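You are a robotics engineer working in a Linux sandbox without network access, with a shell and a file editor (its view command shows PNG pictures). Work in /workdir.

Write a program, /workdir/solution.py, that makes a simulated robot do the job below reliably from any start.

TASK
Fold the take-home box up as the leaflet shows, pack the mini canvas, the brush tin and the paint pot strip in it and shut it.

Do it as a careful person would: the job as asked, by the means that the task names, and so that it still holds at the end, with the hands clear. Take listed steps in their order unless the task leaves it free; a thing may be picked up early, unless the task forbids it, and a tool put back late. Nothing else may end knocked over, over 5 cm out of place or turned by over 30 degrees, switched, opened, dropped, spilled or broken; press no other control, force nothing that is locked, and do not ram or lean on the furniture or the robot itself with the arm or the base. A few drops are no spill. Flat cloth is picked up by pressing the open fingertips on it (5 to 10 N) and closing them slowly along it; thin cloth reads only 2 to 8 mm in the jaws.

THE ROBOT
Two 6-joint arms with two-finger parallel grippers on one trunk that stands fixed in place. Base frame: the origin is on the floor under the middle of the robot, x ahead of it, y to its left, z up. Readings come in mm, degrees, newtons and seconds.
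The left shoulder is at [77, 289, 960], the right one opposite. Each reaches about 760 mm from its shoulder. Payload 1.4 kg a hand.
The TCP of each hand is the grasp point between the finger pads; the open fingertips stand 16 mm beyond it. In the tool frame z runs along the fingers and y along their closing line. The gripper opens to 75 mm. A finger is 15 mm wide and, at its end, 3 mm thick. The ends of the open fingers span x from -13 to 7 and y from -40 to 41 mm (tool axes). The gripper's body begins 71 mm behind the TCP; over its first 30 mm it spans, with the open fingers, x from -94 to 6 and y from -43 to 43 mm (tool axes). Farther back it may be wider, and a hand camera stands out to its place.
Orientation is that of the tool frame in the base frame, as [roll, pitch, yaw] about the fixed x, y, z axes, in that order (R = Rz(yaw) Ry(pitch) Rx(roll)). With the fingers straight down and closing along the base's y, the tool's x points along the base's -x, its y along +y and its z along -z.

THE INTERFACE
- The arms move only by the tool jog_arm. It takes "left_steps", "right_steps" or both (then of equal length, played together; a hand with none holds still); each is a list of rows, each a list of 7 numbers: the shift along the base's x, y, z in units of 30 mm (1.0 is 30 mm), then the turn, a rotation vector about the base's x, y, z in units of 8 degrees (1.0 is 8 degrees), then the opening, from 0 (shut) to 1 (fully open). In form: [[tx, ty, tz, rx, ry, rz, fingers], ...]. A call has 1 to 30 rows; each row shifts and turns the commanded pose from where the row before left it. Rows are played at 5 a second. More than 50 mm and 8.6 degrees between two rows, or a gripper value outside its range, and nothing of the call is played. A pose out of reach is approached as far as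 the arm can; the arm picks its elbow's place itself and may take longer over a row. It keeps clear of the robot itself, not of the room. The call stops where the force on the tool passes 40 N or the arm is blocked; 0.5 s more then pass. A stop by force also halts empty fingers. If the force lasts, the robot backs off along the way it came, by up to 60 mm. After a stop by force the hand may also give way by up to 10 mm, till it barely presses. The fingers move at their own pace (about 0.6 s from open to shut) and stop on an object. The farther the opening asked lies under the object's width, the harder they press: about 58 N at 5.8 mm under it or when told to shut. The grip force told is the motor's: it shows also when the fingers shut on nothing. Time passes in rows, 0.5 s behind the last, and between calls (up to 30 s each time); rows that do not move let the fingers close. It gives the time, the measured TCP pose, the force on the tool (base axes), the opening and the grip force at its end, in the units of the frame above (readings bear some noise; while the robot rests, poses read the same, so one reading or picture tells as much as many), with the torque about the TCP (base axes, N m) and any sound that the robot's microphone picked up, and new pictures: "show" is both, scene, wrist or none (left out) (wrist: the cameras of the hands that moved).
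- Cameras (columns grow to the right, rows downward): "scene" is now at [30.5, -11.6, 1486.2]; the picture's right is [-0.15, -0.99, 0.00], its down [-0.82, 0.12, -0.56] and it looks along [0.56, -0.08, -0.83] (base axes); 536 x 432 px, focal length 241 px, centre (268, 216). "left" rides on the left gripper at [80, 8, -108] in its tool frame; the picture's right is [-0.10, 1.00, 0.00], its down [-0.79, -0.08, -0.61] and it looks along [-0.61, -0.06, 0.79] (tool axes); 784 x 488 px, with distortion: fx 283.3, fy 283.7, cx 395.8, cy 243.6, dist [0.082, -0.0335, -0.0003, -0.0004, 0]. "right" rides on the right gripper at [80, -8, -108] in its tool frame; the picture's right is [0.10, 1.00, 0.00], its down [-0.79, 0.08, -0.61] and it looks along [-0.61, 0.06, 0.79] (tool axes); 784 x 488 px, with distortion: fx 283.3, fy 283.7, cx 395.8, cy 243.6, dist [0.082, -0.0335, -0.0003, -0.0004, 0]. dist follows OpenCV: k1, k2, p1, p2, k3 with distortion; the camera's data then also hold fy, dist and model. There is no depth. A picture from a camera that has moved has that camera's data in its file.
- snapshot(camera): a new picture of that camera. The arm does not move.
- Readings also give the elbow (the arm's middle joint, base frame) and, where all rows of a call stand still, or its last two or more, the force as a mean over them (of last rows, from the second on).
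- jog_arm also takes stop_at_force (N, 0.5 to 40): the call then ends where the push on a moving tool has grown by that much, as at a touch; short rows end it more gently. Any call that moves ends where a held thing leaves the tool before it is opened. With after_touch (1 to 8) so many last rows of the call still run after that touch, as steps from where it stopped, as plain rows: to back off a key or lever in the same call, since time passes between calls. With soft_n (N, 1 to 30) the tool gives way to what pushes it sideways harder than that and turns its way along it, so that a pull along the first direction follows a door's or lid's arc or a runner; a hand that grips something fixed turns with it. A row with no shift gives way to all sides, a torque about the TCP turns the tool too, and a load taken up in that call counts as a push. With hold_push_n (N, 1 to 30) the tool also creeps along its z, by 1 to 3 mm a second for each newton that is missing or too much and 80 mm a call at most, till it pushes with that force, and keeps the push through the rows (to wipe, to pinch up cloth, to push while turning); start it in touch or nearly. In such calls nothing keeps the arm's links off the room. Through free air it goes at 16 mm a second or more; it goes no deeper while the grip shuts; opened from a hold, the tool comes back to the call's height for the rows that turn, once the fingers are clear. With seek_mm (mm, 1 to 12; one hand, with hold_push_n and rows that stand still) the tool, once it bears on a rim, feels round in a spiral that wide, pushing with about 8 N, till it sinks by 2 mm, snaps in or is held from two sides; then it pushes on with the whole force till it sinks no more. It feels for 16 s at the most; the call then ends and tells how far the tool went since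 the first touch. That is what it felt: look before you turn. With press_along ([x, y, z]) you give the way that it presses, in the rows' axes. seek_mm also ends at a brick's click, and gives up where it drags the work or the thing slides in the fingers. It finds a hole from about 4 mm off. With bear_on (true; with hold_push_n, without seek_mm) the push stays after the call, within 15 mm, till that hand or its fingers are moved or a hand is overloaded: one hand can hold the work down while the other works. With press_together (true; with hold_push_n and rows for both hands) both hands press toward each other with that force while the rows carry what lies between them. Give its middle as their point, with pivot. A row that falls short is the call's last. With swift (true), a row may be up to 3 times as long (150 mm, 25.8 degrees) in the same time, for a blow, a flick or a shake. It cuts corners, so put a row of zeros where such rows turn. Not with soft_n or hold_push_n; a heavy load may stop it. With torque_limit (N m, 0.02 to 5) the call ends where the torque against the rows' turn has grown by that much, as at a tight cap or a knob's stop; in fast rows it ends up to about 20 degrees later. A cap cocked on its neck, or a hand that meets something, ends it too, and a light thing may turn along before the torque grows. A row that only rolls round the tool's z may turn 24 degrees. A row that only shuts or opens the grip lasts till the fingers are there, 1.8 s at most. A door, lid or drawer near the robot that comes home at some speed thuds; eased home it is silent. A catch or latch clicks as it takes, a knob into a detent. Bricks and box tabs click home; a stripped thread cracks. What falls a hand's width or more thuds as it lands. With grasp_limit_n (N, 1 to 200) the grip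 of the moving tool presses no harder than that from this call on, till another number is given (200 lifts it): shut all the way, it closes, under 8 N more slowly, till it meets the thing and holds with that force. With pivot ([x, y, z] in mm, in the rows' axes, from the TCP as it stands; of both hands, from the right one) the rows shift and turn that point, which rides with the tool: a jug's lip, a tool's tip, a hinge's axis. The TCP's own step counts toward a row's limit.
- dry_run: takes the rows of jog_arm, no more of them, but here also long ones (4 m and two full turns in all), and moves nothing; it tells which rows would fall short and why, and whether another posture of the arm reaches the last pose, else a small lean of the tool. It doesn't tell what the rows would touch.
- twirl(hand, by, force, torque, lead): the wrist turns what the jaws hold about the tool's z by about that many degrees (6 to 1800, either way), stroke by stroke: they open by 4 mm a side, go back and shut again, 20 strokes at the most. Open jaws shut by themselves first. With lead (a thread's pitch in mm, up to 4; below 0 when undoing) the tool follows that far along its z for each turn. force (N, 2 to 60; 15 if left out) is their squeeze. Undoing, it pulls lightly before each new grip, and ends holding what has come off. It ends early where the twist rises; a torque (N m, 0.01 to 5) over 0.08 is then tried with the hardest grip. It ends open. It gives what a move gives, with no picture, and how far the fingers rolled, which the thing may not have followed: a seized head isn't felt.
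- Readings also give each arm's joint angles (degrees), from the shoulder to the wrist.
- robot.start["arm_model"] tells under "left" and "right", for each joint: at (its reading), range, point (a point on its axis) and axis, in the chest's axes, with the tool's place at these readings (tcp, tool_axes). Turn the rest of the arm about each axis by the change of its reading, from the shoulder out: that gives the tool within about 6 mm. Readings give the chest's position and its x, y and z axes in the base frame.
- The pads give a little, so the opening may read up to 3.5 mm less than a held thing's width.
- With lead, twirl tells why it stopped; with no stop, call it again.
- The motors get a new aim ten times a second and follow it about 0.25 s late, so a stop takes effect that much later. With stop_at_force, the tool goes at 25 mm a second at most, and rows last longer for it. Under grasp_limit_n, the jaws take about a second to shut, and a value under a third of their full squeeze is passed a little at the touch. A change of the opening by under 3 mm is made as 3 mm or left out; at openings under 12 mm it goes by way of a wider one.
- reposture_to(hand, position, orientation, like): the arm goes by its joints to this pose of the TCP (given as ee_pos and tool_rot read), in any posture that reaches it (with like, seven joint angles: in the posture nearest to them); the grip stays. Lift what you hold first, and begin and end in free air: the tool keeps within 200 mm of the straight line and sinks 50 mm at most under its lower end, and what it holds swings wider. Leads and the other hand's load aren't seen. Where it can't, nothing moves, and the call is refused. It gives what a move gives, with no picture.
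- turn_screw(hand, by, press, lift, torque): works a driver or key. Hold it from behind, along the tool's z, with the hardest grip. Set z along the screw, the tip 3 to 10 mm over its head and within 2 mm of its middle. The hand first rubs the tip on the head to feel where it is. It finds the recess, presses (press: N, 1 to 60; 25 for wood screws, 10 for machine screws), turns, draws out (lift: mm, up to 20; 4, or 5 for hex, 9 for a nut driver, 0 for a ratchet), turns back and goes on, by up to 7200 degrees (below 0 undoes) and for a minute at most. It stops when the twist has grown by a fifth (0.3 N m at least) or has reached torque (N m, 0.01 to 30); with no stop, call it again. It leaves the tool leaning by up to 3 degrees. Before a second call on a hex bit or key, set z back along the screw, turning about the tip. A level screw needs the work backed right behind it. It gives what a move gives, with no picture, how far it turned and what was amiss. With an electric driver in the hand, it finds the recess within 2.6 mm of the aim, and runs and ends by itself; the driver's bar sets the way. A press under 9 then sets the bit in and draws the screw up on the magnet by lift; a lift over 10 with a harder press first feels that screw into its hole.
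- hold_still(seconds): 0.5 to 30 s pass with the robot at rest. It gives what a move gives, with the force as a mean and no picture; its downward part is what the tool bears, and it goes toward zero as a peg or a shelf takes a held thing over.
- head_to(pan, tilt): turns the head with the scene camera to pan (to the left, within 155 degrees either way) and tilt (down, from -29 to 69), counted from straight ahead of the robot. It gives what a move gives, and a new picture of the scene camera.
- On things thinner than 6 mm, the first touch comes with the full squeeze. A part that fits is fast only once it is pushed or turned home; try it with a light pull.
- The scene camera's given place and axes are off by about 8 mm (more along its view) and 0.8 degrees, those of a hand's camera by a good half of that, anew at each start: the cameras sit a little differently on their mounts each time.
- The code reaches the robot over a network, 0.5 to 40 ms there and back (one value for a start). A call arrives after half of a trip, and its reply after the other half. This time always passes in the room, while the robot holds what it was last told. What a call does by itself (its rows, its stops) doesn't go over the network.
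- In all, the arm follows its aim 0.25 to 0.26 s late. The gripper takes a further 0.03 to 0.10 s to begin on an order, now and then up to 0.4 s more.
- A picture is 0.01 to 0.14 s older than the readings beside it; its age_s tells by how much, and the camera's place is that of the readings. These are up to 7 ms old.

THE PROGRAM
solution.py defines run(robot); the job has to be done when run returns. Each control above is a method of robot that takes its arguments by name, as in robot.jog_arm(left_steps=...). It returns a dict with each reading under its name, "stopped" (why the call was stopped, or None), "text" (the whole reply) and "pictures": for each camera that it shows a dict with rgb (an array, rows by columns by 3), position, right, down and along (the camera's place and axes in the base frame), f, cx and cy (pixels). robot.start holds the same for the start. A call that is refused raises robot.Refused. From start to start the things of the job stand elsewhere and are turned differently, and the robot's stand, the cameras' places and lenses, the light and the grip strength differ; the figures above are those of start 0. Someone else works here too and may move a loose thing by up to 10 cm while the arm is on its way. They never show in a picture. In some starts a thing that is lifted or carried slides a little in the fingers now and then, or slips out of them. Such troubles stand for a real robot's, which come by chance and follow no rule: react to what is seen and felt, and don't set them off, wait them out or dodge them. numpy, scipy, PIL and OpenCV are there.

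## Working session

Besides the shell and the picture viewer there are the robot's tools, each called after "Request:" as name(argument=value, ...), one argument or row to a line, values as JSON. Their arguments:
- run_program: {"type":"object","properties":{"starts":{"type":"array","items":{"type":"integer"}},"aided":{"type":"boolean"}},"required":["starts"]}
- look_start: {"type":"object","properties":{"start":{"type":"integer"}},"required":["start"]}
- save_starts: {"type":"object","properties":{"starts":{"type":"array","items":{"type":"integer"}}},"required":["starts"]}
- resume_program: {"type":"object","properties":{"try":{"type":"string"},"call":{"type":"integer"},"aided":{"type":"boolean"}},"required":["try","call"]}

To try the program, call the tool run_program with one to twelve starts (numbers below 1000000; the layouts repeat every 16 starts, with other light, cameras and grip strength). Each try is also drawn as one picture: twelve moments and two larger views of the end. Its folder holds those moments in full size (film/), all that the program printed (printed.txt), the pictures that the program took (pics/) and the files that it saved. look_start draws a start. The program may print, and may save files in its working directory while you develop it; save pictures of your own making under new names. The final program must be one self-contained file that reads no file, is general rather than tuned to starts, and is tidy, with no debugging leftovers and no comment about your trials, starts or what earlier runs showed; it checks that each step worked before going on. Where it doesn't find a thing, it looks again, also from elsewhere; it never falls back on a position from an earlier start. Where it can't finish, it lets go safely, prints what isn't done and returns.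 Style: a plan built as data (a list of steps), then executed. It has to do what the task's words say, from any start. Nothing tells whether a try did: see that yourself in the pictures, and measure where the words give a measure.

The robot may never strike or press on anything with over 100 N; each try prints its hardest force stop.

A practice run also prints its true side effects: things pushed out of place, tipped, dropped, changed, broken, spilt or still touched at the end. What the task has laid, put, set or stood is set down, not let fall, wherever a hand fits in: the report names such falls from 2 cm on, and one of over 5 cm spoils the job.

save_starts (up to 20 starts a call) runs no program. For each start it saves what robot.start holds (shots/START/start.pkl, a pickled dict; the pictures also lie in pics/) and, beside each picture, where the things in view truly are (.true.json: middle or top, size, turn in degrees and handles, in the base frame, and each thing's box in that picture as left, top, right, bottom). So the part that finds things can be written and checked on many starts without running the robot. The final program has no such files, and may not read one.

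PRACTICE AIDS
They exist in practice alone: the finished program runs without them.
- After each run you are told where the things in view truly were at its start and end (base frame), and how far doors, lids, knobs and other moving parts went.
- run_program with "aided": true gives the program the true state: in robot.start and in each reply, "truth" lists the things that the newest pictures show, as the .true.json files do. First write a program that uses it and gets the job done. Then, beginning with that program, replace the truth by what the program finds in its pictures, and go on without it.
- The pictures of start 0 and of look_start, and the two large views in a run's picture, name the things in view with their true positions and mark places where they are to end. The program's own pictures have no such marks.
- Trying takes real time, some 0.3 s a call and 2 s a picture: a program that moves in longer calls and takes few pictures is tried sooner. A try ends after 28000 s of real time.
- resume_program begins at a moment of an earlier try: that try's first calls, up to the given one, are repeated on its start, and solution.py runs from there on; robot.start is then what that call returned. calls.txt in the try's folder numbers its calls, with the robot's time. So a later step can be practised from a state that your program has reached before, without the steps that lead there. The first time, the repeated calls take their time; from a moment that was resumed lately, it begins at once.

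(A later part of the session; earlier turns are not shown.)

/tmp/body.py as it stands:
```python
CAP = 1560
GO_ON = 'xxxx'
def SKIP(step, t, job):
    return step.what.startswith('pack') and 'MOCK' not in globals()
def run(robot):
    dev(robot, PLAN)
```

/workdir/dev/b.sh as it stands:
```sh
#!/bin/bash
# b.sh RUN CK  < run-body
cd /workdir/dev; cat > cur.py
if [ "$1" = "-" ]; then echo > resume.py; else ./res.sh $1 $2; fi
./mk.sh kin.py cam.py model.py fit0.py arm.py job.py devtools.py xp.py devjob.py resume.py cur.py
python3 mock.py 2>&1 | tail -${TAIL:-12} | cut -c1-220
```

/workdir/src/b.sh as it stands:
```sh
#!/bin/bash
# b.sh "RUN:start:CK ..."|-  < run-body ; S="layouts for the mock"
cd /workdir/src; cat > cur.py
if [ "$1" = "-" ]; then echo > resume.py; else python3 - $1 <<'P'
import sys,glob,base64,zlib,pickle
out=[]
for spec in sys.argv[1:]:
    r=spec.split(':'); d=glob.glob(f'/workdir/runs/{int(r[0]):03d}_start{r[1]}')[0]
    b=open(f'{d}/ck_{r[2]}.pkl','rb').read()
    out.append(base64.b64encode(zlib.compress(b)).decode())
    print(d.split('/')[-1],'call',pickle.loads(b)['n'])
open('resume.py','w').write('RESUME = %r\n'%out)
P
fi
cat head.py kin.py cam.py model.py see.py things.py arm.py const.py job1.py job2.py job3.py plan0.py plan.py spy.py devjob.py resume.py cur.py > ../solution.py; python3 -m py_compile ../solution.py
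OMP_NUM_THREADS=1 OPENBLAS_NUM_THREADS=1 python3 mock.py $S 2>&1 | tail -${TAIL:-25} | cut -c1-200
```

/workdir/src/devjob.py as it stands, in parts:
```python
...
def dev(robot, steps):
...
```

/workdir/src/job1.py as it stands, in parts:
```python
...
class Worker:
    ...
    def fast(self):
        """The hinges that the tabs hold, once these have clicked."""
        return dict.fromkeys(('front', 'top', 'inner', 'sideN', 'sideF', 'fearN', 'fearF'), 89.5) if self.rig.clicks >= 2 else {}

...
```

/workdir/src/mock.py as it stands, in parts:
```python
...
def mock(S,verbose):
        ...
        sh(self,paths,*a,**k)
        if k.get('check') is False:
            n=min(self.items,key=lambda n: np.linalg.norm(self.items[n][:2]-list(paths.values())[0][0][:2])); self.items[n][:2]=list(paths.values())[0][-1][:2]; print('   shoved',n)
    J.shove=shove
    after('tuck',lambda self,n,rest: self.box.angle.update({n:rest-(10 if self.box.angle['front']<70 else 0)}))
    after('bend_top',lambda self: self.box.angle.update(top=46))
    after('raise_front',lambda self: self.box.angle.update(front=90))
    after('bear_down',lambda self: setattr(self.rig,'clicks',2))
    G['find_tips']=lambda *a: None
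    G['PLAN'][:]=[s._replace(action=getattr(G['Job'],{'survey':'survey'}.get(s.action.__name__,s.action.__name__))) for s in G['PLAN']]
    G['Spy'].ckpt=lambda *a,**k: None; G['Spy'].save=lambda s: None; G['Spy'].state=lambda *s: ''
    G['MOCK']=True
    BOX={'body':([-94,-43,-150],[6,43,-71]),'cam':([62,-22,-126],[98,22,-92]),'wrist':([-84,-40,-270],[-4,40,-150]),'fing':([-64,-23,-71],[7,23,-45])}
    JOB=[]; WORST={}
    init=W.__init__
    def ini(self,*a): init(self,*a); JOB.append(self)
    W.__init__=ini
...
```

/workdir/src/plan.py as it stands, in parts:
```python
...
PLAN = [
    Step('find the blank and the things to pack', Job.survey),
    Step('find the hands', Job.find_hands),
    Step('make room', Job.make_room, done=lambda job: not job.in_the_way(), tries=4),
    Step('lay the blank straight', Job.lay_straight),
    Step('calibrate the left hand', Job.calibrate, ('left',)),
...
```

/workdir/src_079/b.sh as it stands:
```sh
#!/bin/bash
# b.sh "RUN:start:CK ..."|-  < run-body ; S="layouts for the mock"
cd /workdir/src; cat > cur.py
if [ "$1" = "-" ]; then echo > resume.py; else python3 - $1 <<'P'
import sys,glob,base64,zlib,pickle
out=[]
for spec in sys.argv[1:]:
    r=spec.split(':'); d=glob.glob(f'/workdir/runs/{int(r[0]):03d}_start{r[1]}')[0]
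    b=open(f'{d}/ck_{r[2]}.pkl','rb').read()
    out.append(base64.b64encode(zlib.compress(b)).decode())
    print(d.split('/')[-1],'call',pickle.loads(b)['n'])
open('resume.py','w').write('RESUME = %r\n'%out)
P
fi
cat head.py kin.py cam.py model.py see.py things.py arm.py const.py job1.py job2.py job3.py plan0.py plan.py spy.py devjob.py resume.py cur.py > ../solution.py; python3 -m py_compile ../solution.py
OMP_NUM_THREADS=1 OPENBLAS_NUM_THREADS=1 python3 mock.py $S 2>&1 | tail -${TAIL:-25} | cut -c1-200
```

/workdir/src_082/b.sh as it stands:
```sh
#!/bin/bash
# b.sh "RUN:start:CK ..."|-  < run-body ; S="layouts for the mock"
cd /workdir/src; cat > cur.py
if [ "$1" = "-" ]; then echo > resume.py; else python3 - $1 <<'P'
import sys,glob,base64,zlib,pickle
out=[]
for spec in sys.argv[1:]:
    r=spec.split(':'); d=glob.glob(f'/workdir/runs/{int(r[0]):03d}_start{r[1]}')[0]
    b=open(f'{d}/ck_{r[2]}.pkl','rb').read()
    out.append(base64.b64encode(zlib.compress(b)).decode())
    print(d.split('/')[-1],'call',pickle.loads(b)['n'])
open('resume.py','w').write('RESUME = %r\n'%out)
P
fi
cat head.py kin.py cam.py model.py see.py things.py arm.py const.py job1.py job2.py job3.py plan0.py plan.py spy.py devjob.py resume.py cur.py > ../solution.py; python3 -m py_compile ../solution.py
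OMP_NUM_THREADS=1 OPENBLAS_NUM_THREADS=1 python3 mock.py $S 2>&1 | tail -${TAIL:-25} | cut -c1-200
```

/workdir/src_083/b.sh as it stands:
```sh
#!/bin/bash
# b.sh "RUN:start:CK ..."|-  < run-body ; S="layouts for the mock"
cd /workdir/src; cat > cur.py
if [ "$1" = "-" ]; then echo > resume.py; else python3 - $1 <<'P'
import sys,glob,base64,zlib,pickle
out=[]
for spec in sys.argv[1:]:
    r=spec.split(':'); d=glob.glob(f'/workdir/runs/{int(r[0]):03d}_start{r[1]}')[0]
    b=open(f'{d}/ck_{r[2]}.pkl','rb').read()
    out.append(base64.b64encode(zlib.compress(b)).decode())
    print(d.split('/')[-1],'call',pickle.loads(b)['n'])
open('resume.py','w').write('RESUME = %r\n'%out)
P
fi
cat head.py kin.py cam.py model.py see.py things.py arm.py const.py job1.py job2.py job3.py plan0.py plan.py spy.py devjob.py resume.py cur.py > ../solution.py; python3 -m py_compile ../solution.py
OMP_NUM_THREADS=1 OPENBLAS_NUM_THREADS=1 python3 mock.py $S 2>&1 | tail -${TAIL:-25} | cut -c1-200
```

```bash
cd /workdir/src; sed -i "s/    G\['find_tips'\]=lambda \*a: None/    G['find_tips']=G['Arm'].refit=lambda *a: None/" mock.py; S="0 3 6 11 14 9" TAIL=70 ./b.sh - < /tmp/body.py
```

```text
   shoved brush tin
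  near: turn the far front ear in [('r cam other-body turn_panel/move', 5)]
  near: fold the front wall up and r [('l body inner iron/move', 6), ('l body inner let_go/move', 6), ('l fing inner iron/move', 6)]
  near: shut the lid [('r fing flap swing_lid/move', 6)]
mock 0: sim 1282s cpu 36.8s
  near: turn the far front ear in [('r cam other-body turn_panel/move', 5), ('r cam other-body turn_panel/approach/go', 5)]
  near: fold the front wall up and r [('l body inner iron/move', 6), ('l body inner let_go/move', 6), ('l fing inner iron/move', 6)]
  near: fold the near wing up [('r fing flap pinch/move', 6), ('r fing flap pinch/untilt/move', 6), ('r fing flap roll/move', 6)]
  near: shut the lid [('r fing flap swing_lid/move', 6)]
mock 3: sim 1118s cpu 22.1s
  near: fold the far side up [('r fing BACK pinch/untilt/move', 4), ('r fing BACK approach/go/move', 5), ('r fing BACK move', 5)]
  near: turn the far front ear in [('r cam other-body turn_panel/move', 5), ('r cam other-body turn_panel/approach/go', 5)]
  near: fold the front wall up and r [('l body inner iron/move', 6), ('l body inner let_go/move', 6), ('l fing inner iron/move', 6)]
  near: shut the lid [('r fing flap swing_lid/move', 6)]
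mock 6: sim 1127s cpu 25.2s
  near: turn the far front ear in [('r cam other-body turn_panel/move', 5), ('r cam other-body turn_panel/approach/go', 5)]
  near: fold the front wall up and r [('l body inner iron/move', 6), ('l body inner let_go/move', 6), ('l fing inner iron/move', 6)]
  near: shut the lid [('r fing flap swing_lid/move', 6)]
mock 11: sim 1163s cpu 20.2s
  near: turn the far front ear in [('r cam other-body turn_panel/move', 5)]
  near: fold the front wall up and r [('l body inner iron/move', 6), ('l body inner let_go/move', 6), ('l fing inner iron/move', 6)]
  near: shut the lid [('r fing flap swing_lid/move', 6)]
mock 14: sim 1265s cpu 37.3s
  near: turn the far front ear in [('r cam other-body turn_panel/move', 5), ('r cam other-body turn_panel/approach/go', 5)]
  near: fold the front wall up and r [('l body inner iron/move', 6), ('l body inner let_go/move', 6), ('l fing inner iron/move', 6)]
  near: shut the lid [('r fing flap swing_lid/move', 6)]
mock 9: sim 1130s cpu 26.8s
```

```bash
cd /workdir/src; cat > /tmp/body.py <<'E'
CAP = 1560
GO_ON = 'front wall up'
def SKIP(step, t, job):
    return 'MOCK' not in globals() and (step.what.startswith('pack') or PLAN.index(step) > 20 and not job.fast())
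def run(robot):
    dev(robot, PLAN)
E
S="8 13" FAST=1 TAIL=20 ./b.sh - < /tmp/body.py
```

```text
mock 8: sim 1138s cpu 17.2s
mock 13: sim 1146s cpu 21.2s
```

Request:
run_program(
  starts=[24,29,30,31,32,33,35,36,37,38,39,43],
  aided=true,
)

```text
start 24: the simulator could not run this start; take another

start 29: the simulator could not run this start; take another

start 30: the program ran to its end; ended at 231 s after 116 calls; force stops 1, the hardest at 40 N; side effects: none; picture: runs/084_start30/film.png
truly, at the start (base frame, mm): take-home box middle [511.0, -311.0, 731.0], turned 167.0 degrees; mini canvas middle [490.0, 84.0, 738.0], turned 90.0 degrees; take-home box inside top [511.0, -313.0, 733.0], turned 167.0 degrees; brush tin middle [606.0, 17.0, 738.0], turned -131.0 degrees; paint pot strip middle [523.0, -66.0, 739.0], turned 179.0 degrees; take-home box right side middle [401.0, -285.0, 731.0], turned to 0.0 degrees (shut 90.0, open 0.0); take-home box right front ear middle [429.0, -171.0, 731.0], turned to -0.0 degrees (shut 90.0, open 0.0); take-home box right back ear middle [374.0, -399.0, 731.0], turned to 0.0 degrees (shut 90.0, open 0.0); take-home box front wall middle [539.0, -196.0, 731.0], turned to -0.0 degrees (shut 90.0, open 0.0); take-home box wall top middle [546.0, -167.0, 731.0], turned to -0.0 degrees (shut 90.0, open 0.0); take-home box inner wall middle [553.0, -139.0, 731.0], turned to -0.0 degrees (shut 90.0, open 0.0); take-home box back wall middle [484.0, -426.0, 731.0], turned to -0.0 degrees (shut 90.0, open 0.0); take-home box right lid wing middle [357.0, -516.0, 731.0], turned to 0.0 degrees (shut 90.0, open 0.0); take-home box left side middle [622.0, -338.0, 731.0], turned to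 0.0 degrees (shut 90.0, open 0.0); take-home box left front ear middle [649.0, -223.0, 731.0], turned to -0.0 degrees (shut 90.0, open 0.0); take-home box lid middle [458.0, -536.0, 731.0], turned to 0.0 degrees (shut 90.0, open 0.0)
truly, at the end (base frame, mm): take-home box middle [511.0, -311.0, 731.0], turned 167.0 degrees; mini canvas middle [482.0, 186.0, 738.0], turned 91.0 degrees; take-home box inside top [511.0, -313.0, 733.0], turned 167.0 degrees; brush tin middle [581.0, 70.0, 738.0], turned -125.0 degrees; paint pot strip middle [407.0, 204.0, 739.0], turned -91.0 degrees; take-home box right back ear middle [374.0, -399.0, 731.0], turned to 0.0 degrees (shut 90.0, open 0.0); take-home box right lid wing middle [357.0, -516.0, 731.0], turned to 0.0 degrees (shut 90.0, open 0.0); take-home box lid middle [458.0, -536.0, 731.0], turned to 0.0 degrees (shut 90.0, open 0.0); take-home box right side middle [401.0, -285.0, 731.0], turned to 0.0 degrees (shut 90.0, open 0.0); take-home box back wall middle [484.0, -426.0, 731.0], turned to -0.0 degrees (shut 90.0, open 0.0); take-home box lid flap middle [432.0, -642.0, 731.0], turned to 0.0 degrees (shut 90.0, open 0.0); take-home box left lid wing middle [557.0, -564.0, 731.0], turned to 0.0 degrees (shut 90.0, open 0.0); take-home box right front ear middle [429.0, -171.0, 731.0], turned to -0.0 degrees (shut 90.0, open 0.0); take-home box left back ear middle [594.0, -452.0, 731.0], turned to 0.0 degrees (shut 90.0, open 0.0); take-home box left side middle [622.0, -338.0, 731.0], turned to 0.0 degrees (shut 90.0, open 0.0); take-home box front wall middle [539.0, -196.0, 731.0], turned to -0.0 degrees (shut 90.0, open 0.0)
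truly, parts that move: take-home box right side turns from 90 (shut) to 0 (open) degrees: 0 at the start, 0 to 0 on the way, 0 at the end; take-home box right front ear turns from 90 (shut) to 0 (open) degrees: -0 at the start, -0 to -0 on the way, -0 at the end; take-home box right back ear turns from 90 (shut) to 0 (open) degrees: 0 at the start, 0 to 0 on the way, 0 at the end; take-home box front wall turns from 90 (shut) to 0 (open) degrees: -0 at the start, -0 to -0 on the way, -0 at the end; take-home box wall top turns from 90 (shut) to 0 (open) degrees: -0 at the start, -0 to -0 on the way, -0 at the end; take-home box inner wall turns from 90 (shut) to 0 (open) degrees: -0 at the start, -0 to -0 on the way, -0 at the end; take-home box back wall turns from 90 (shut) to 0 (open) degrees: -0 at the start, -0 to -0 on the way, -0 at the end; take-home box right lid wing turns from 90 (shut) to 0 (open) degrees: 0 at the start, 0 to 0 on the way, 0 at the end
FAILED make room: Trouble(Trouble('the left hand cannot reach [625.  65. 825.] None')) [] t=231

start 31: the simulator could not run this start; take another

start 32: the program ran to its end; ended at 1561 s after 943 calls; force stops 1, the hardest at 40 N; side effects: none; picture: runs/084_start32/film.png
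truly, at the start (base frame, mm): take-home box middle [492.0, -295.0, 731.0], turned 171.0 degrees; mini canvas middle [486.0, 188.0, 738.0], turned 136.0 degrees; take-home box inside top [492.0, -296.0, 733.0], turned 171.0 degrees; brush tin middle [636.0, -44.0, 738.0], turned -51.0 degrees; paint pot strip middle [495.0, 9.0, 739.0], turned -96.0 degrees; take-home box right front ear middle [399.0, -161.0, 731.0], turned to -0.0 degrees (shut 90.0, open 0.0); take-home box right side middle [380.0, -277.0, 731.0], turned to -0.0 degrees (shut 90.0, open 0.0); take-home box front wall middle [511.0, -178.0, 731.0], turned to -0.0 degrees (shut 90.0, open 0.0); take-home box wall top middle [516.0, -148.0, 731.0], turned to -0.0 degrees (shut 90.0, open 0.0); take-home box right back ear middle [362.0, -393.0, 731.0], turned to 0.0 degrees (shut 90.0, open 0.0); take-home box inner wall middle [520.0, -119.0, 731.0], turned to -0.0 degrees (shut 90.0, open 0.0); take-home box back wall middle [473.0, -411.0, 731.0], turned to -0.0 degrees (shut 90.0, open 0.0); take-home box left front ear middle [622.0, -196.0, 731.0], turned to -0.0 degrees (shut 90.0, open 0.0); take-home box left side middle [604.0, -313.0, 731.0], turned to -0.0 degrees (shut 90.0, open 0.0); take-home box right lid wing middle [353.0, -510.0, 731.0], turned to 0.0 degrees (shut 90.0, open 0.0); take-home box left back ear middle [585.0, -429.0, 731.0], turned to 0.0 degrees (shut 90.0, open 0.0)
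truly, at the end (base frame, mm): take-home box middle [453.0, -109.0, 731.0], turned -178.0 degrees; mini canvas middle [486.0, 188.0, 738.0], turned 136.0 degrees; take-home box inside top [453.0, -110.0, 733.0], turned -178.0 degrees; brush tin middle [521.0, 269.0, 738.0], turned -47.0 degrees; paint pot strip middle [399.0, 211.0, 739.0], turned -96.0 degrees; take-home box wall top middle [449.0, -20.0, 785.0], turned to 80.2 degrees (shut 90.0, open 0.0); take-home box front wall middle [449.0, -17.0, 758.0], turned to 89.6 degrees (shut 90.0, open 0.0); take-home box inner wall middle [449.0, -24.0, 760.0], turned to 98.9 degrees (shut 90.0, open 0.0); take-home box right side middle [366.0, -112.0, 758.0], turned to 88.9 degrees (shut 90.0, open 0.0); take-home box left side middle [539.0, -105.0, 758.0], turned to 90.2 degrees (shut 90.0, open 0.0); take-home box right lid wing middle [382.0, -313.0, 826.0], turned to 96.2 degrees (shut 90.0, open 0.0); take-home box lid flap middle [465.0, -388.0, 875.0], turned to 64.8 degrees (shut 90.0, open 0.0); take-home box right back ear middle [399.0, -198.0, 759.0], turned to 92.8 degrees (shut 90.0, open 0.0); take-home box left back ear middle [513.0, -193.0, 758.0], turned to 92.6 degrees (shut 90.0, open 0.0); take-home box back wall middle [457.0, -223.0, 746.0], turned to 32.9 degrees (shut 90.0, open 0.0); take-home box lid middle [462.0, -318.0, 807.0], turned to -0.4 degrees (shut 90.0, open 0.0)
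truly, parts that move: take-home box right front ear turns from 90 (shut) to 0 (open) degrees: -0 at the start, -0 to 144.3 on the way, 89.6 at the end; take-home box right side turns from 90 (shut) to 0 (open) degrees: -0 at the start, -0.2 to 129.1 on the way, 88.9 at the end; take-home box front wall turns from 90 (shut) to 0 (open) degrees: -0 at the start, -5.3 to 94.2 on the way, 89.6 at the end; take-home box wall top turns from 90 (shut) to 0 (open) degrees: -0 at the start, -0.2 to 98.3 on the way, 80.2 at the end; take-home box right back ear turns from 90 (shut) to 0 (open) degrees: 0 at the start, -0.1 to 162 on the way, 92.8 at the end; take-home box inner wall turns from 90 (shut) to 0 (open) degrees: -0 at the start, -0 to 109.9 on the way, 98.9 at the end; take-home box back wall turns from 90 (shut) to 0 (open) degrees: -0 at the start, -1.6 to 79 on the way, 32.9 at the end; take-home box left front ear turns from 90 (shut) to 0 (open) degrees: -0 at the start, -0 to 148.2 on the way, 89.6 at the end
FAILED shut the lid: SystemError('time cap') [] t=1561

start 33: the program ran to its end; ended at 1560 s after 986 calls; force stops 1, the hardest at 40 N; side effects: kit box front is still touched; kit box roll is still touched; picture: runs/084_start33/film.png
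truly, at the start (base frame, mm): take-home box middle [472.0, -267.0, 731.0], turned -175.0 degrees; mini canvas middle [437.0, 260.0, 738.0], turned -158.0 degrees; take-home box inside top [472.0, -269.0, 733.0], turned -175.0 degrees; brush tin middle [569.0, 20.0, 738.0], turned -160.0 degrees; paint pot strip middle [434.0, 66.0, 739.0], turned -140.0 degrees; take-home box right front ear middle [350.0, -159.0, 731.0], turned to -0.0 degrees (shut 90.0, open 0.0); take-home box right side middle [359.0, -276.0, 731.0], turned to 0.0 degrees (shut 90.0, open 0.0); take-home box front wall middle [462.0, -149.0, 731.0], turned to -0.0 degrees (shut 90.0, open 0.0); take-home box wall top middle [460.0, -120.0, 731.0], turned to -0.0 degrees (shut 90.0, open 0.0); take-home box inner wall middle [458.0, -90.0, 731.0], turned to -0.0 degrees (shut 90.0, open 0.0); take-home box right back ear middle [369.0, -394.0, 731.0], turned to 0.0 degrees (shut 90.0, open 0.0); take-home box left front ear middle [575.0, -141.0, 731.0], turned to -0.0 degrees (shut 90.0, open 0.0); take-home box back wall middle [482.0, -385.0, 731.0], turned to -0.0 degrees (shut 90.0, open 0.0); take-home box left side middle [585.0, -258.0, 731.0], turned to 0.0 degrees (shut 90.0, open 0.0); take-home box right lid wing middle [389.0, -510.0, 731.0], turned to 0.0 degrees (shut 90.0, open 0.0); take-home box left back ear middle [594.0, -375.0, 731.0], turned to 0.0 degrees (shut 90.0, open 0.0)
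truly, at the end (base frame, mm): take-home box middle [412.0, -25.0, 731.0], turned -167.0 degrees; mini canvas middle [437.0, 260.0, 738.0], turned -158.0 degrees; take-home box inside top [412.0, -26.0, 733.0], turned -167.0 degrees; brush tin middle [571.0, 165.0, 738.0], turned -161.0 degrees; paint pot strip middle [436.0, 159.0, 739.0], turned -168.0 degrees; take-home box wall top middle [393.0, 61.0, 784.0], turned to 91.4 degrees (shut 90.0, open 0.0); take-home box front wall middle [392.0, 65.0, 758.0], turned to 90.5 degrees (shut 90.0, open 0.0); take-home box inner wall middle [393.0, 58.0, 758.0], turned to 87.8 degrees (shut 90.0, open 0.0); take-home box lid flap middle [401.0, 21.0, 866.0], turned to 5.4 degrees (shut 90.0, open 0.0); take-home box right side middle [327.0, -44.0, 758.0], turned to 89.4 degrees (shut 90.0, open 0.0); take-home box left side middle [496.0, -5.0, 758.0], turned to 89.4 degrees (shut 90.0, open 0.0); take-home box lid middle [423.0, -72.0, 815.0], turned to 99.1 degrees (shut 90.0, open 0.0); take-home box right lid wing middle [345.0, -77.0, 799.0], turned to 103.6 degrees (shut 90.0, open 0.0); take-home box left lid wing middle [495.0, -42.0, 799.0], turned to 103.5 degrees (shut 90.0, open 0.0); take-home box right back ear middle [347.0, -100.0, 758.0], turned to 167.4 degrees (shut 90.0, open 0.0); take-home box left back ear middle [503.0, -65.0, 758.0], turned to 167.4 degrees (shut 90.0, open 0.0)
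truly, parts that move: take-home box right front ear turns from 90 (shut) to 0 (open) degrees: -0 at the start, -0 to 144.7 on the way, 89.6 at the end; take-home box right side turns from 90 (shut) to 0 (open) degrees: 0 at the start, -0.2 to 130.4 on the way, 89.4 at the end; take-home box front wall turns from 90 (shut) to 0 (open) degrees: -0 at the start, -4.8 to 91.7 on the way, 90.5 at the end; take-home box wall top turns from 90 (shut) to 0 (open) degrees: -0 at the start, -0.2 to 96.9 on the way, 91.4 at the end; take-home box inner wall turns from 90 (shut) to 0 (open) degrees: -0 at the start, -0 to 102.2 on the way, 87.8 at the end; take-home box right back ear turns from 90 (shut) to 0 (open) degrees: 0 at the start, 0 to 172 on the way, 167.4 at the end; take-home box left front ear turns from 90 (shut) to 0 (open) degrees: -0 at the start, -13.4 to 147.4 on the way, 90.8 at the end; take-home box back wall turns from 90 (shut) to 0 (open) degrees: -0 at the start, -0.7 to 90.6 on the way, 51.8 at the end
FAILED shut the lid: SystemError('time cap') [] t=1560

start 35: the program ran to its end; ended at 3 s after 4 calls; force stops 0; side effects: none; picture: runs/084_start35/film.png
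truly, at the start (base frame, mm): take-home box middle [417.0, -124.0, 731.0], turned 177.0 degrees; mini canvas middle [399.0, 162.0, 738.0], turned -160.0 degrees; take-home box inside top [417.0, -126.0, 733.0], turned 177.0 degrees; brush tin middle [417.0, 246.0, 738.0], turned 3.0 degrees; paint pot strip middle [281.0, 88.0, 739.0], turned -134.0 degrees; take-home box right side middle [304.0, -118.0, 731.0], turned to 0.0 degrees (shut 90.0, open 0.0); take-home box right front ear middle [311.0, 0.0, 731.0], turned to -0.0 degrees (shut 90.0, open 0.0); take-home box right back ear middle [298.0, -235.0, 731.0], turned to 0.0 degrees (shut 90.0, open 0.0); take-home box inner wall middle [427.0, 54.0, 731.0], turned to -0.0 degrees (shut 90.0, open 0.0); take-home box front wall middle [423.0, -6.0, 731.0], turned to -0.0 degrees (shut 90.0, open 0.0); take-home box back wall middle [411.0, -242.0, 731.0], turned to -0.0 degrees (shut 90.0, open 0.0); take-home box wall top middle [425.0, 24.0, 731.0], turned to -0.0 degrees (shut 90.0, open 0.0); take-home box left side middle [530.0, -130.0, 731.0], turned to 0.0 degrees (shut 90.0, open 0.0); take-home box right lid wing middle [302.0, -353.0, 731.0], turned to 0.0 degrees (shut 90.0, open 0.0); take-home box left front ear middle [536.0, -12.0, 731.0], turned to -0.0 degrees (shut 90.0, open 0.0); take-home box left back ear middle [524.0, -247.0, 731.0], turned to 0.0 degrees (shut 90.0, open 0.0)
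truly, at the end (base frame, mm): take-home box middle [417.0, -124.0, 731.0], turned 177.0 degrees; mini canvas middle [399.0, 162.0, 738.0], turned -160.0 degrees; take-home box inside top [417.0, -126.0, 733.0], turned 177.0 degrees; brush tin middle [417.0, 246.0, 738.0], turned 3.0 degrees; paint pot strip middle [281.0, 88.0, 739.0], turned -134.0 degrees; take-home box right lid wing middle [302.0, -353.0, 731.0], turned to 0.0 degrees (shut 90.0, open 0.0); take-home box lid flap middle [399.0, -463.0, 731.0], turned to 0.0 degrees (shut 90.0, open 0.0); take-home box lid middle [405.0, -355.0, 731.0], turned to 0.0 degrees (shut 90.0, open 0.0); take-home box right back ear middle [298.0, -235.0, 731.0], turned to 0.0 degrees (shut 90.0, open 0.0); take-home box left lid wing middle [507.0, -364.0, 731.0], turned to 0.0 degrees (shut 90.0, open 0.0); take-home box back wall middle [411.0, -242.0, 731.0], turned to -0.0 degrees (shut 90.0, open 0.0); take-home box left back ear middle [524.0, -247.0, 731.0], turned to 0.0 degrees (shut 90.0, open 0.0); take-home box right side middle [304.0, -118.0, 731.0], turned to 0.0 degrees (shut 90.0, open 0.0); figure leaflet middle [661.0, -425.0, 863.0], turned 90.0 degrees; take-home box inner wall middle [427.0, 54.0, 731.0], turned to -0.0 degrees (shut 90.0, open 0.0); take-home box left side middle [530.0, -130.0, 731.0], turned to 0.0 degrees (shut 90.0, open 0.0)
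truly, parts that move: take-home box right side turns from 90 (shut) to 0 (open) degrees: 0 at the start, 0 to 0 on the way, 0 at the end; take-home box right front ear turns from 90 (shut) to 0 (open) degrees: -0 at the start, -0 to -0 on the way, -0 at the end; take-home box right back ear turns from 90 (shut) to 0 (open) degrees: 0 at the start, 0 to 0 on the way, 0 at the end; take-home box inner wall turns from 90 (shut) to 0 (open) degrees: -0 at the start, -0 to -0 on the way, -0 at the end; take-home box front wall turns from 90 (shut) to 0 (open) degrees: -0 at the start, -0 to -0 on the way, -0 at the end; take-home box back wall turns from 90 (shut) to 0 (open) degrees: -0 at the start, -0 to -0 on the way, -0 at the end; take-home box wall top turns from 90 (shut) to 0 (open) degrees: -0 at the start, -0 to -0 on the way, -0 at the end; take-home box left side turns from 90 (shut) to 0 (open) degrees: 0 at the start, 0 to 0 on the way, 0 at the end
FAILED find the blank and the things to pack: Trouble(Trouble('the blank does not look flat')) [] t=3

start 36: the simulator could not run this start; take another

start 37: the program ran to its end; ended at 1321 s after 827 calls; force stops 6, the hardest at 40 N; side effects: none; picture: runs/084_start37/film.png
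truly, at the start (base frame, mm): take-home box middle [397.0, -160.0, 731.0], turned -178.0 degrees; mini canvas middle [491.0, 243.0, 738.0], turned 142.0 degrees; take-home box inside top [397.0, -162.0, 733.0], turned -178.0 degrees; brush tin middle [503.0, 65.0, 738.0], turned -46.0 degrees; paint pot strip middle [343.0, 131.0, 739.0], turned -107.0 degrees; take-home box right side middle [284.0, -165.0, 731.0], turned to 0.0 degrees (shut 90.0, open 0.0); take-home box back wall middle [402.0, -278.0, 731.0], turned to -0.0 degrees (shut 90.0, open 0.0); take-home box front wall middle [392.0, -42.0, 731.0], turned to -0.0 degrees (shut 90.0, open 0.0); take-home box right back ear middle [289.0, -282.0, 731.0], turned to 0.0 degrees (shut 90.0, open 0.0); take-home box right front ear middle [280.0, -47.0, 731.0], turned to -0.0 degrees (shut 90.0, open 0.0); take-home box inner wall middle [390.0, 17.0, 731.0], turned to -0.0 degrees (shut 90.0, open 0.0); take-home box left side middle [510.0, -155.0, 731.0], turned to 0.0 degrees (shut 90.0, open 0.0); take-home box wall top middle [391.0, -12.0, 731.0], turned to -0.0 degrees (shut 90.0, open 0.0); take-home box left back ear middle [515.0, -273.0, 731.0], turned to 0.0 degrees (shut 90.0, open 0.0); take-home box left front ear middle [505.0, -38.0, 731.0], turned to -0.0 degrees (shut 90.0, open 0.0); take-home box lid middle [407.0, -391.0, 731.0], turned to 0.0 degrees (shut 90.0, open 0.0)
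truly, at the end (base frame, mm): take-home box middle [383.0, -93.0, 731.0], turned -179.0 degrees; mini canvas middle [491.0, 243.0, 738.0], turned 142.0 degrees; brush tin middle [438.0, 180.0, 738.0], turned -47.0 degrees; paint pot strip middle [334.0, 192.0, 739.0], turned -106.0 degrees; take-home box wall top middle [381.0, -5.0, 785.0], turned to 83.5 degrees (shut 90.0, open 0.0); take-home box lid flap middle [381.0, -14.0, 788.0], turned to 92.0 degrees (shut 90.0, open 0.0); take-home box front wall middle [381.0, -1.0, 758.0], turned to 89.5 degrees (shut 90.0, open 0.0); take-home box inner wall middle [381.0, -9.0, 759.0], turned to 95.7 degrees (shut 90.0, open 0.0); take-home box right lid wing middle [304.0, -97.0, 777.0], turned to 97.7 degrees (shut 90.0, open 0.0); take-home box lid middle [383.0, -102.0, 797.0], turned to 84.5 degrees (shut 90.0, open 0.0); take-home box right side middle [296.0, -95.0, 758.0], turned to 90.0 degrees (shut 90.0, open 0.0); take-home box right back ear middle [327.0, -182.0, 758.0], turned to 91.2 degrees (shut 90.0, open 0.0); take-home box back wall middle [384.0, -186.0, 758.0], turned to 87.1 degrees (shut 90.0, open 0.0); box leaflet middle [691.0, 76.0, 863.0], turned -82.0 degrees; figure leaflet middle [711.0, -475.0, 863.0], turned 90.0 degrees
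truly, parts that move: take-home box right side turns from 90 (shut) to 0 (open) degrees: 0 at the start, -0.1 to 135 on the way, 90 at the end; take-home box back wall turns from 90 (shut) to 0 (open) degrees: -0 at the start, -0.8 to 90.8 on the way, 87.1 at the end; take-home box front wall turns from 90 (shut) to 0 (open) degrees: -0 at the start, -2.7 to 93.9 on the way, 89.5 at the end; take-home box right back ear turns from 90 (shut) to 0 (open) degrees: 0 at the start, -1.5 to 162.5 on the way, 91.2 at the end; take-home box right front ear turns from 90 (shut) to 0 (open) degrees: -0 at the start, -1.5 to 144.2 on the way, 89.6 at the end; take-home box inner wall turns from 90 (shut) to 0 (open) degrees: -0 at the start, -0 to 109.2 on the way, 95.7 at the end; take-home box left side turns from 90 (shut) to 0 (open) degrees: 0 at the start, -0.1 to 129.3 on the way, 89.9 at the end; take-home box wall top turns from 90 (shut) to 0 (open) degrees: -0 at the start, -0.3 to 98.2 on the way, 83.5 at the end
END [] t=1321

start 38: the program ran to its end; ended at 1448 s after 935 calls; force stops 3, the hardest at 40 N; side effects: none; picture: runs/084_start38/film.png
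truly, at the start (base frame, mm): take-home box middle [351.0, -124.0, 731.0], turned 152.0 degrees; mini canvas middle [306.0, 176.0, 738.0], turned 157.0 degrees; take-home box inside top [350.0, -126.0, 733.0], turned 152.0 degrees; brush tin middle [402.0, 156.0, 738.0], turned 76.0 degrees; paint pot strip middle [472.0, 198.0, 739.0], turned -101.0 degrees; take-home box right front ear middle [308.0, 33.0, 731.0], turned to -0.0 degrees (shut 90.0, open 0.0); take-home box inner wall middle [436.0, 32.0, 731.0], turned to -0.0 degrees (shut 90.0, open 0.0); take-home box wall top middle [422.0, 6.0, 731.0], turned to -0.0 degrees (shut 90.0, open 0.0); take-home box right side middle [252.0, -70.0, 731.0], turned to -0.0 degrees (shut 90.0, open 0.0); take-home box front wall middle [407.0, -20.0, 731.0], turned to -0.0 degrees (shut 90.0, open 0.0); take-home box right back ear middle [196.0, -174.0, 731.0], turned to 0.0 degrees (shut 90.0, open 0.0); take-home box back wall middle [295.0, -228.0, 731.0], turned to -0.0 degrees (shut 90.0, open 0.0); box leaflet middle [660.0, 114.0, 863.0], turned -81.0 degrees; take-home box left side middle [451.0, -178.0, 731.0], turned to -0.0 degrees (shut 90.0, open 0.0); take-home box left front ear middle [506.0, -75.0, 731.0], turned to -0.0 degrees (shut 90.0, open 0.0); take-home box right lid wing middle [149.0, -282.0, 731.0], turned to 0.0 degrees (shut 90.0, open 0.0)
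truly, at the end (base frame, mm): take-home box middle [430.0, -100.0, 731.0], turned -170.0 degrees; mini canvas middle [306.0, 176.0, 738.0], turned 157.0 degrees; brush tin middle [404.0, 183.0, 738.0], turned 73.0 degrees; paint pot strip middle [472.0, 198.0, 739.0], turned -101.0 degrees; take-home box lid middle [431.0, -104.0, 785.0], turned to 87.5 degrees (shut 90.0, open 0.0); take-home box right lid wing middle [349.0, -115.0, 765.0], turned to 88.5 degrees (shut 90.0, open 0.0); take-home box right side middle [346.0, -116.0, 758.0], turned to 91.5 degrees (shut 90.0, open 0.0); take-home box wall top middle [414.0, -14.0, 786.0], turned to 70.8 degrees (shut 90.0, open 0.0); take-home box back wall middle [446.0, -190.0, 758.0], turned to 91.8 degrees (shut 90.0, open 0.0); take-home box lid flap middle [411.0, 2.0, 782.0], turned to 13.0 degrees (shut 90.0, open 0.0); take-home box inner wall middle [415.0, -19.0, 760.0], turned to 105.2 degrees (shut 90.0, open 0.0); take-home box front wall middle [414.0, -11.0, 758.0], turned to 90.8 degrees (shut 90.0, open 0.0); take-home box left side middle [514.0, -85.0, 758.0], turned to 91.5 degrees (shut 90.0, open 0.0); box leaflet middle [660.0, 114.0, 863.0], turned -81.0 degrees; figure leaflet middle [661.0, -375.0, 863.0], turned 90.0 degrees
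truly, parts that move: take-home box right front ear turns from 90 (shut) to 0 (open) degrees: -0 at the start, -0 to 144.5 on the way, 89.6 at the end; take-home box inner wall turns from 90 (shut) to 0 (open) degrees: -0 at the start, -0 to 109.4 on the way, 105.2 at the end; take-home box wall top turns from 90 (shut) to 0 (open) degrees: -0 at the start, -0.3 to 98.3 on the way, 70.8 at the end; take-home box right side turns from 90 (shut) to 0 (open) degrees: -0 at the start, -0 to 133.2 on the way, 91.5 at the end; take-home box front wall turns from 90 (shut) to 0 (open) degrees: -0 at the start, -1.9 to 94.6 on the way, 90.8 at the end; take-home box right back ear turns from 90 (shut) to 0 (open) degrees: 0 at the start, 0 to 162 on the way, 128.8 at the end; take-home box back wall turns from 90 (shut) to 0 (open) degrees: -0 at the start, -0.6 to 91.9 on the way, 91.8 at the end; take-home box left side turns from 90 (shut) to 0 (open) degrees: -0 at the start, -0 to 134 on the way, 91.5 at the end
END [] t=1447

start 39: the program ran to its end; ended at 1560 s after 986 calls; force stops 2, the hardest at 40 N; side effects: kit box lid is still touched; picture: runs/084_start39/film.png
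truly, at the start (base frame, mm): take-home box middle [386.0, -205.0, 731.0], turned -168.0 degrees; mini canvas middle [400.0, 185.0, 738.0], turned -24.0 degrees; take-home box inside top [386.0, -206.0, 733.0], turned -168.0 degrees; brush tin middle [494.0, 116.0, 738.0], turned -85.0 degrees; paint pot strip middle [319.0, 74.0, 739.0], turned -110.0 degrees; take-home box right front ear middle [251.0, -113.0, 731.0], turned to -0.0 degrees (shut 90.0, open 0.0); take-home box wall top middle [356.0, -60.0, 731.0], turned to -0.0 degrees (shut 90.0, open 0.0); take-home box front wall middle [362.0, -89.0, 731.0], turned to -0.0 degrees (shut 90.0, open 0.0); take-home box inner wall middle [350.0, -31.0, 731.0], turned to -0.0 degrees (shut 90.0, open 0.0); take-home box right side middle [275.0, -228.0, 731.0], turned to -0.0 degrees (shut 90.0, open 0.0); take-home box left front ear middle [473.0, -66.0, 731.0], turned to -0.0 degrees (shut 90.0, open 0.0); box leaflet middle [691.0, 83.0, 863.0], turned -88.0 degrees; take-home box right back ear middle [299.0, -343.0, 731.0], turned to 0.0 degrees (shut 90.0, open 0.0); take-home box left side middle [497.0, -182.0, 731.0], turned to 0.0 degrees (shut 90.0, open 0.0); take-home box back wall middle [410.0, -320.0, 731.0], turned to -0.0 degrees (shut 90.0, open 0.0); take-home box left back ear middle [521.0, -297.0, 731.0], turned to 0.0 degrees (shut 90.0, open 0.0)
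truly, at the end (base frame, mm): take-home box middle [387.0, -44.0, 731.0], turned -170.0 degrees; mini canvas middle [400.0, 185.0, 738.0], turned -24.0 degrees; brush tin middle [498.0, 192.0, 738.0], turned -84.0 degrees; paint pot strip middle [315.0, 187.0, 739.0], turned -111.0 degrees; take-home box back wall middle [403.0, -137.0, 758.0], turned to 83.6 degrees (shut 90.0, open 0.0); take-home box lid middle [391.0, -67.0, 830.0], turned to 64.6 degrees (shut 90.0, open 0.0); take-home box left back ear middle [458.0, -121.0, 757.0], turned to 89.4 degrees (shut 90.0, open 0.0); take-home box wall top middle [371.0, 43.0, 785.0], turned to 84.6 degrees (shut 90.0, open 0.0); take-home box right back ear middle [346.0, -141.0, 758.0], turned to 89.4 degrees (shut 90.0, open 0.0); take-home box front wall middle [370.0, 47.0, 758.0], turned to 89.5 degrees (shut 90.0, open 0.0); take-home box left lid wing middle [466.0, -40.0, 814.0], turned to 98.7 degrees (shut 90.0, open 0.0); take-home box lid flap middle [374.0, 24.0, 865.0], turned to 58.7 degrees (shut 90.0, open 0.0); take-home box right lid wing middle [310.0, -68.0, 814.0], turned to 97.5 degrees (shut 90.0, open 0.0); take-home box left side middle [471.0, -29.0, 758.0], turned to 91.1 degrees (shut 90.0, open 0.0); take-home box right side middle [302.0, -59.0, 758.0], turned to 90.9 degrees (shut 90.0, open 0.0); box leaflet middle [691.0, 83.0, 863.0], turned -88.0 degrees
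truly, parts that move: take-home box right front ear turns from 90 (shut) to 0 (open) degrees: -0 at the start, -0 to 144.5 on the way, 90.1 at the end; take-home box wall top turns from 90 (shut) to 0 (open) degrees: -0 at the start, -0.3 to 98.2 on the way, 84.6 at the end; take-home box front wall turns from 90 (shut) to 0 (open) degrees: -0 at the start, -3.6 to 93.7 on the way, 89.5 at the end; take-home box inner wall turns from 90 (shut) to 0 (open) degrees: -0 at the start, -0 to 109.2 on the way, 94.6 at the end; take-home box right side turns from 90 (shut) to 0 (open) degrees: -0 at the start, -0 to 133.9 on the way, 90.9 at the end; take-home box left front ear turns from 90 (shut) to 0 (open) degrees: -0 at the start, -0 to 147.5 on the way, 90.8 at the end; take-home box right back ear turns from 90 (shut) to 0 (open) degrees: 0 at the start, 0 to 162.8 on the way, 89.4 at the end; take-home box left side turns from 90 (shut) to 0 (open) degrees: 0 at the start, 0 to 130.6 on the way, 91.1 at the end
FAILED shut the lid: SystemError('time cap') [] t=1560

start 43: the simulator could not run this start; take another
```

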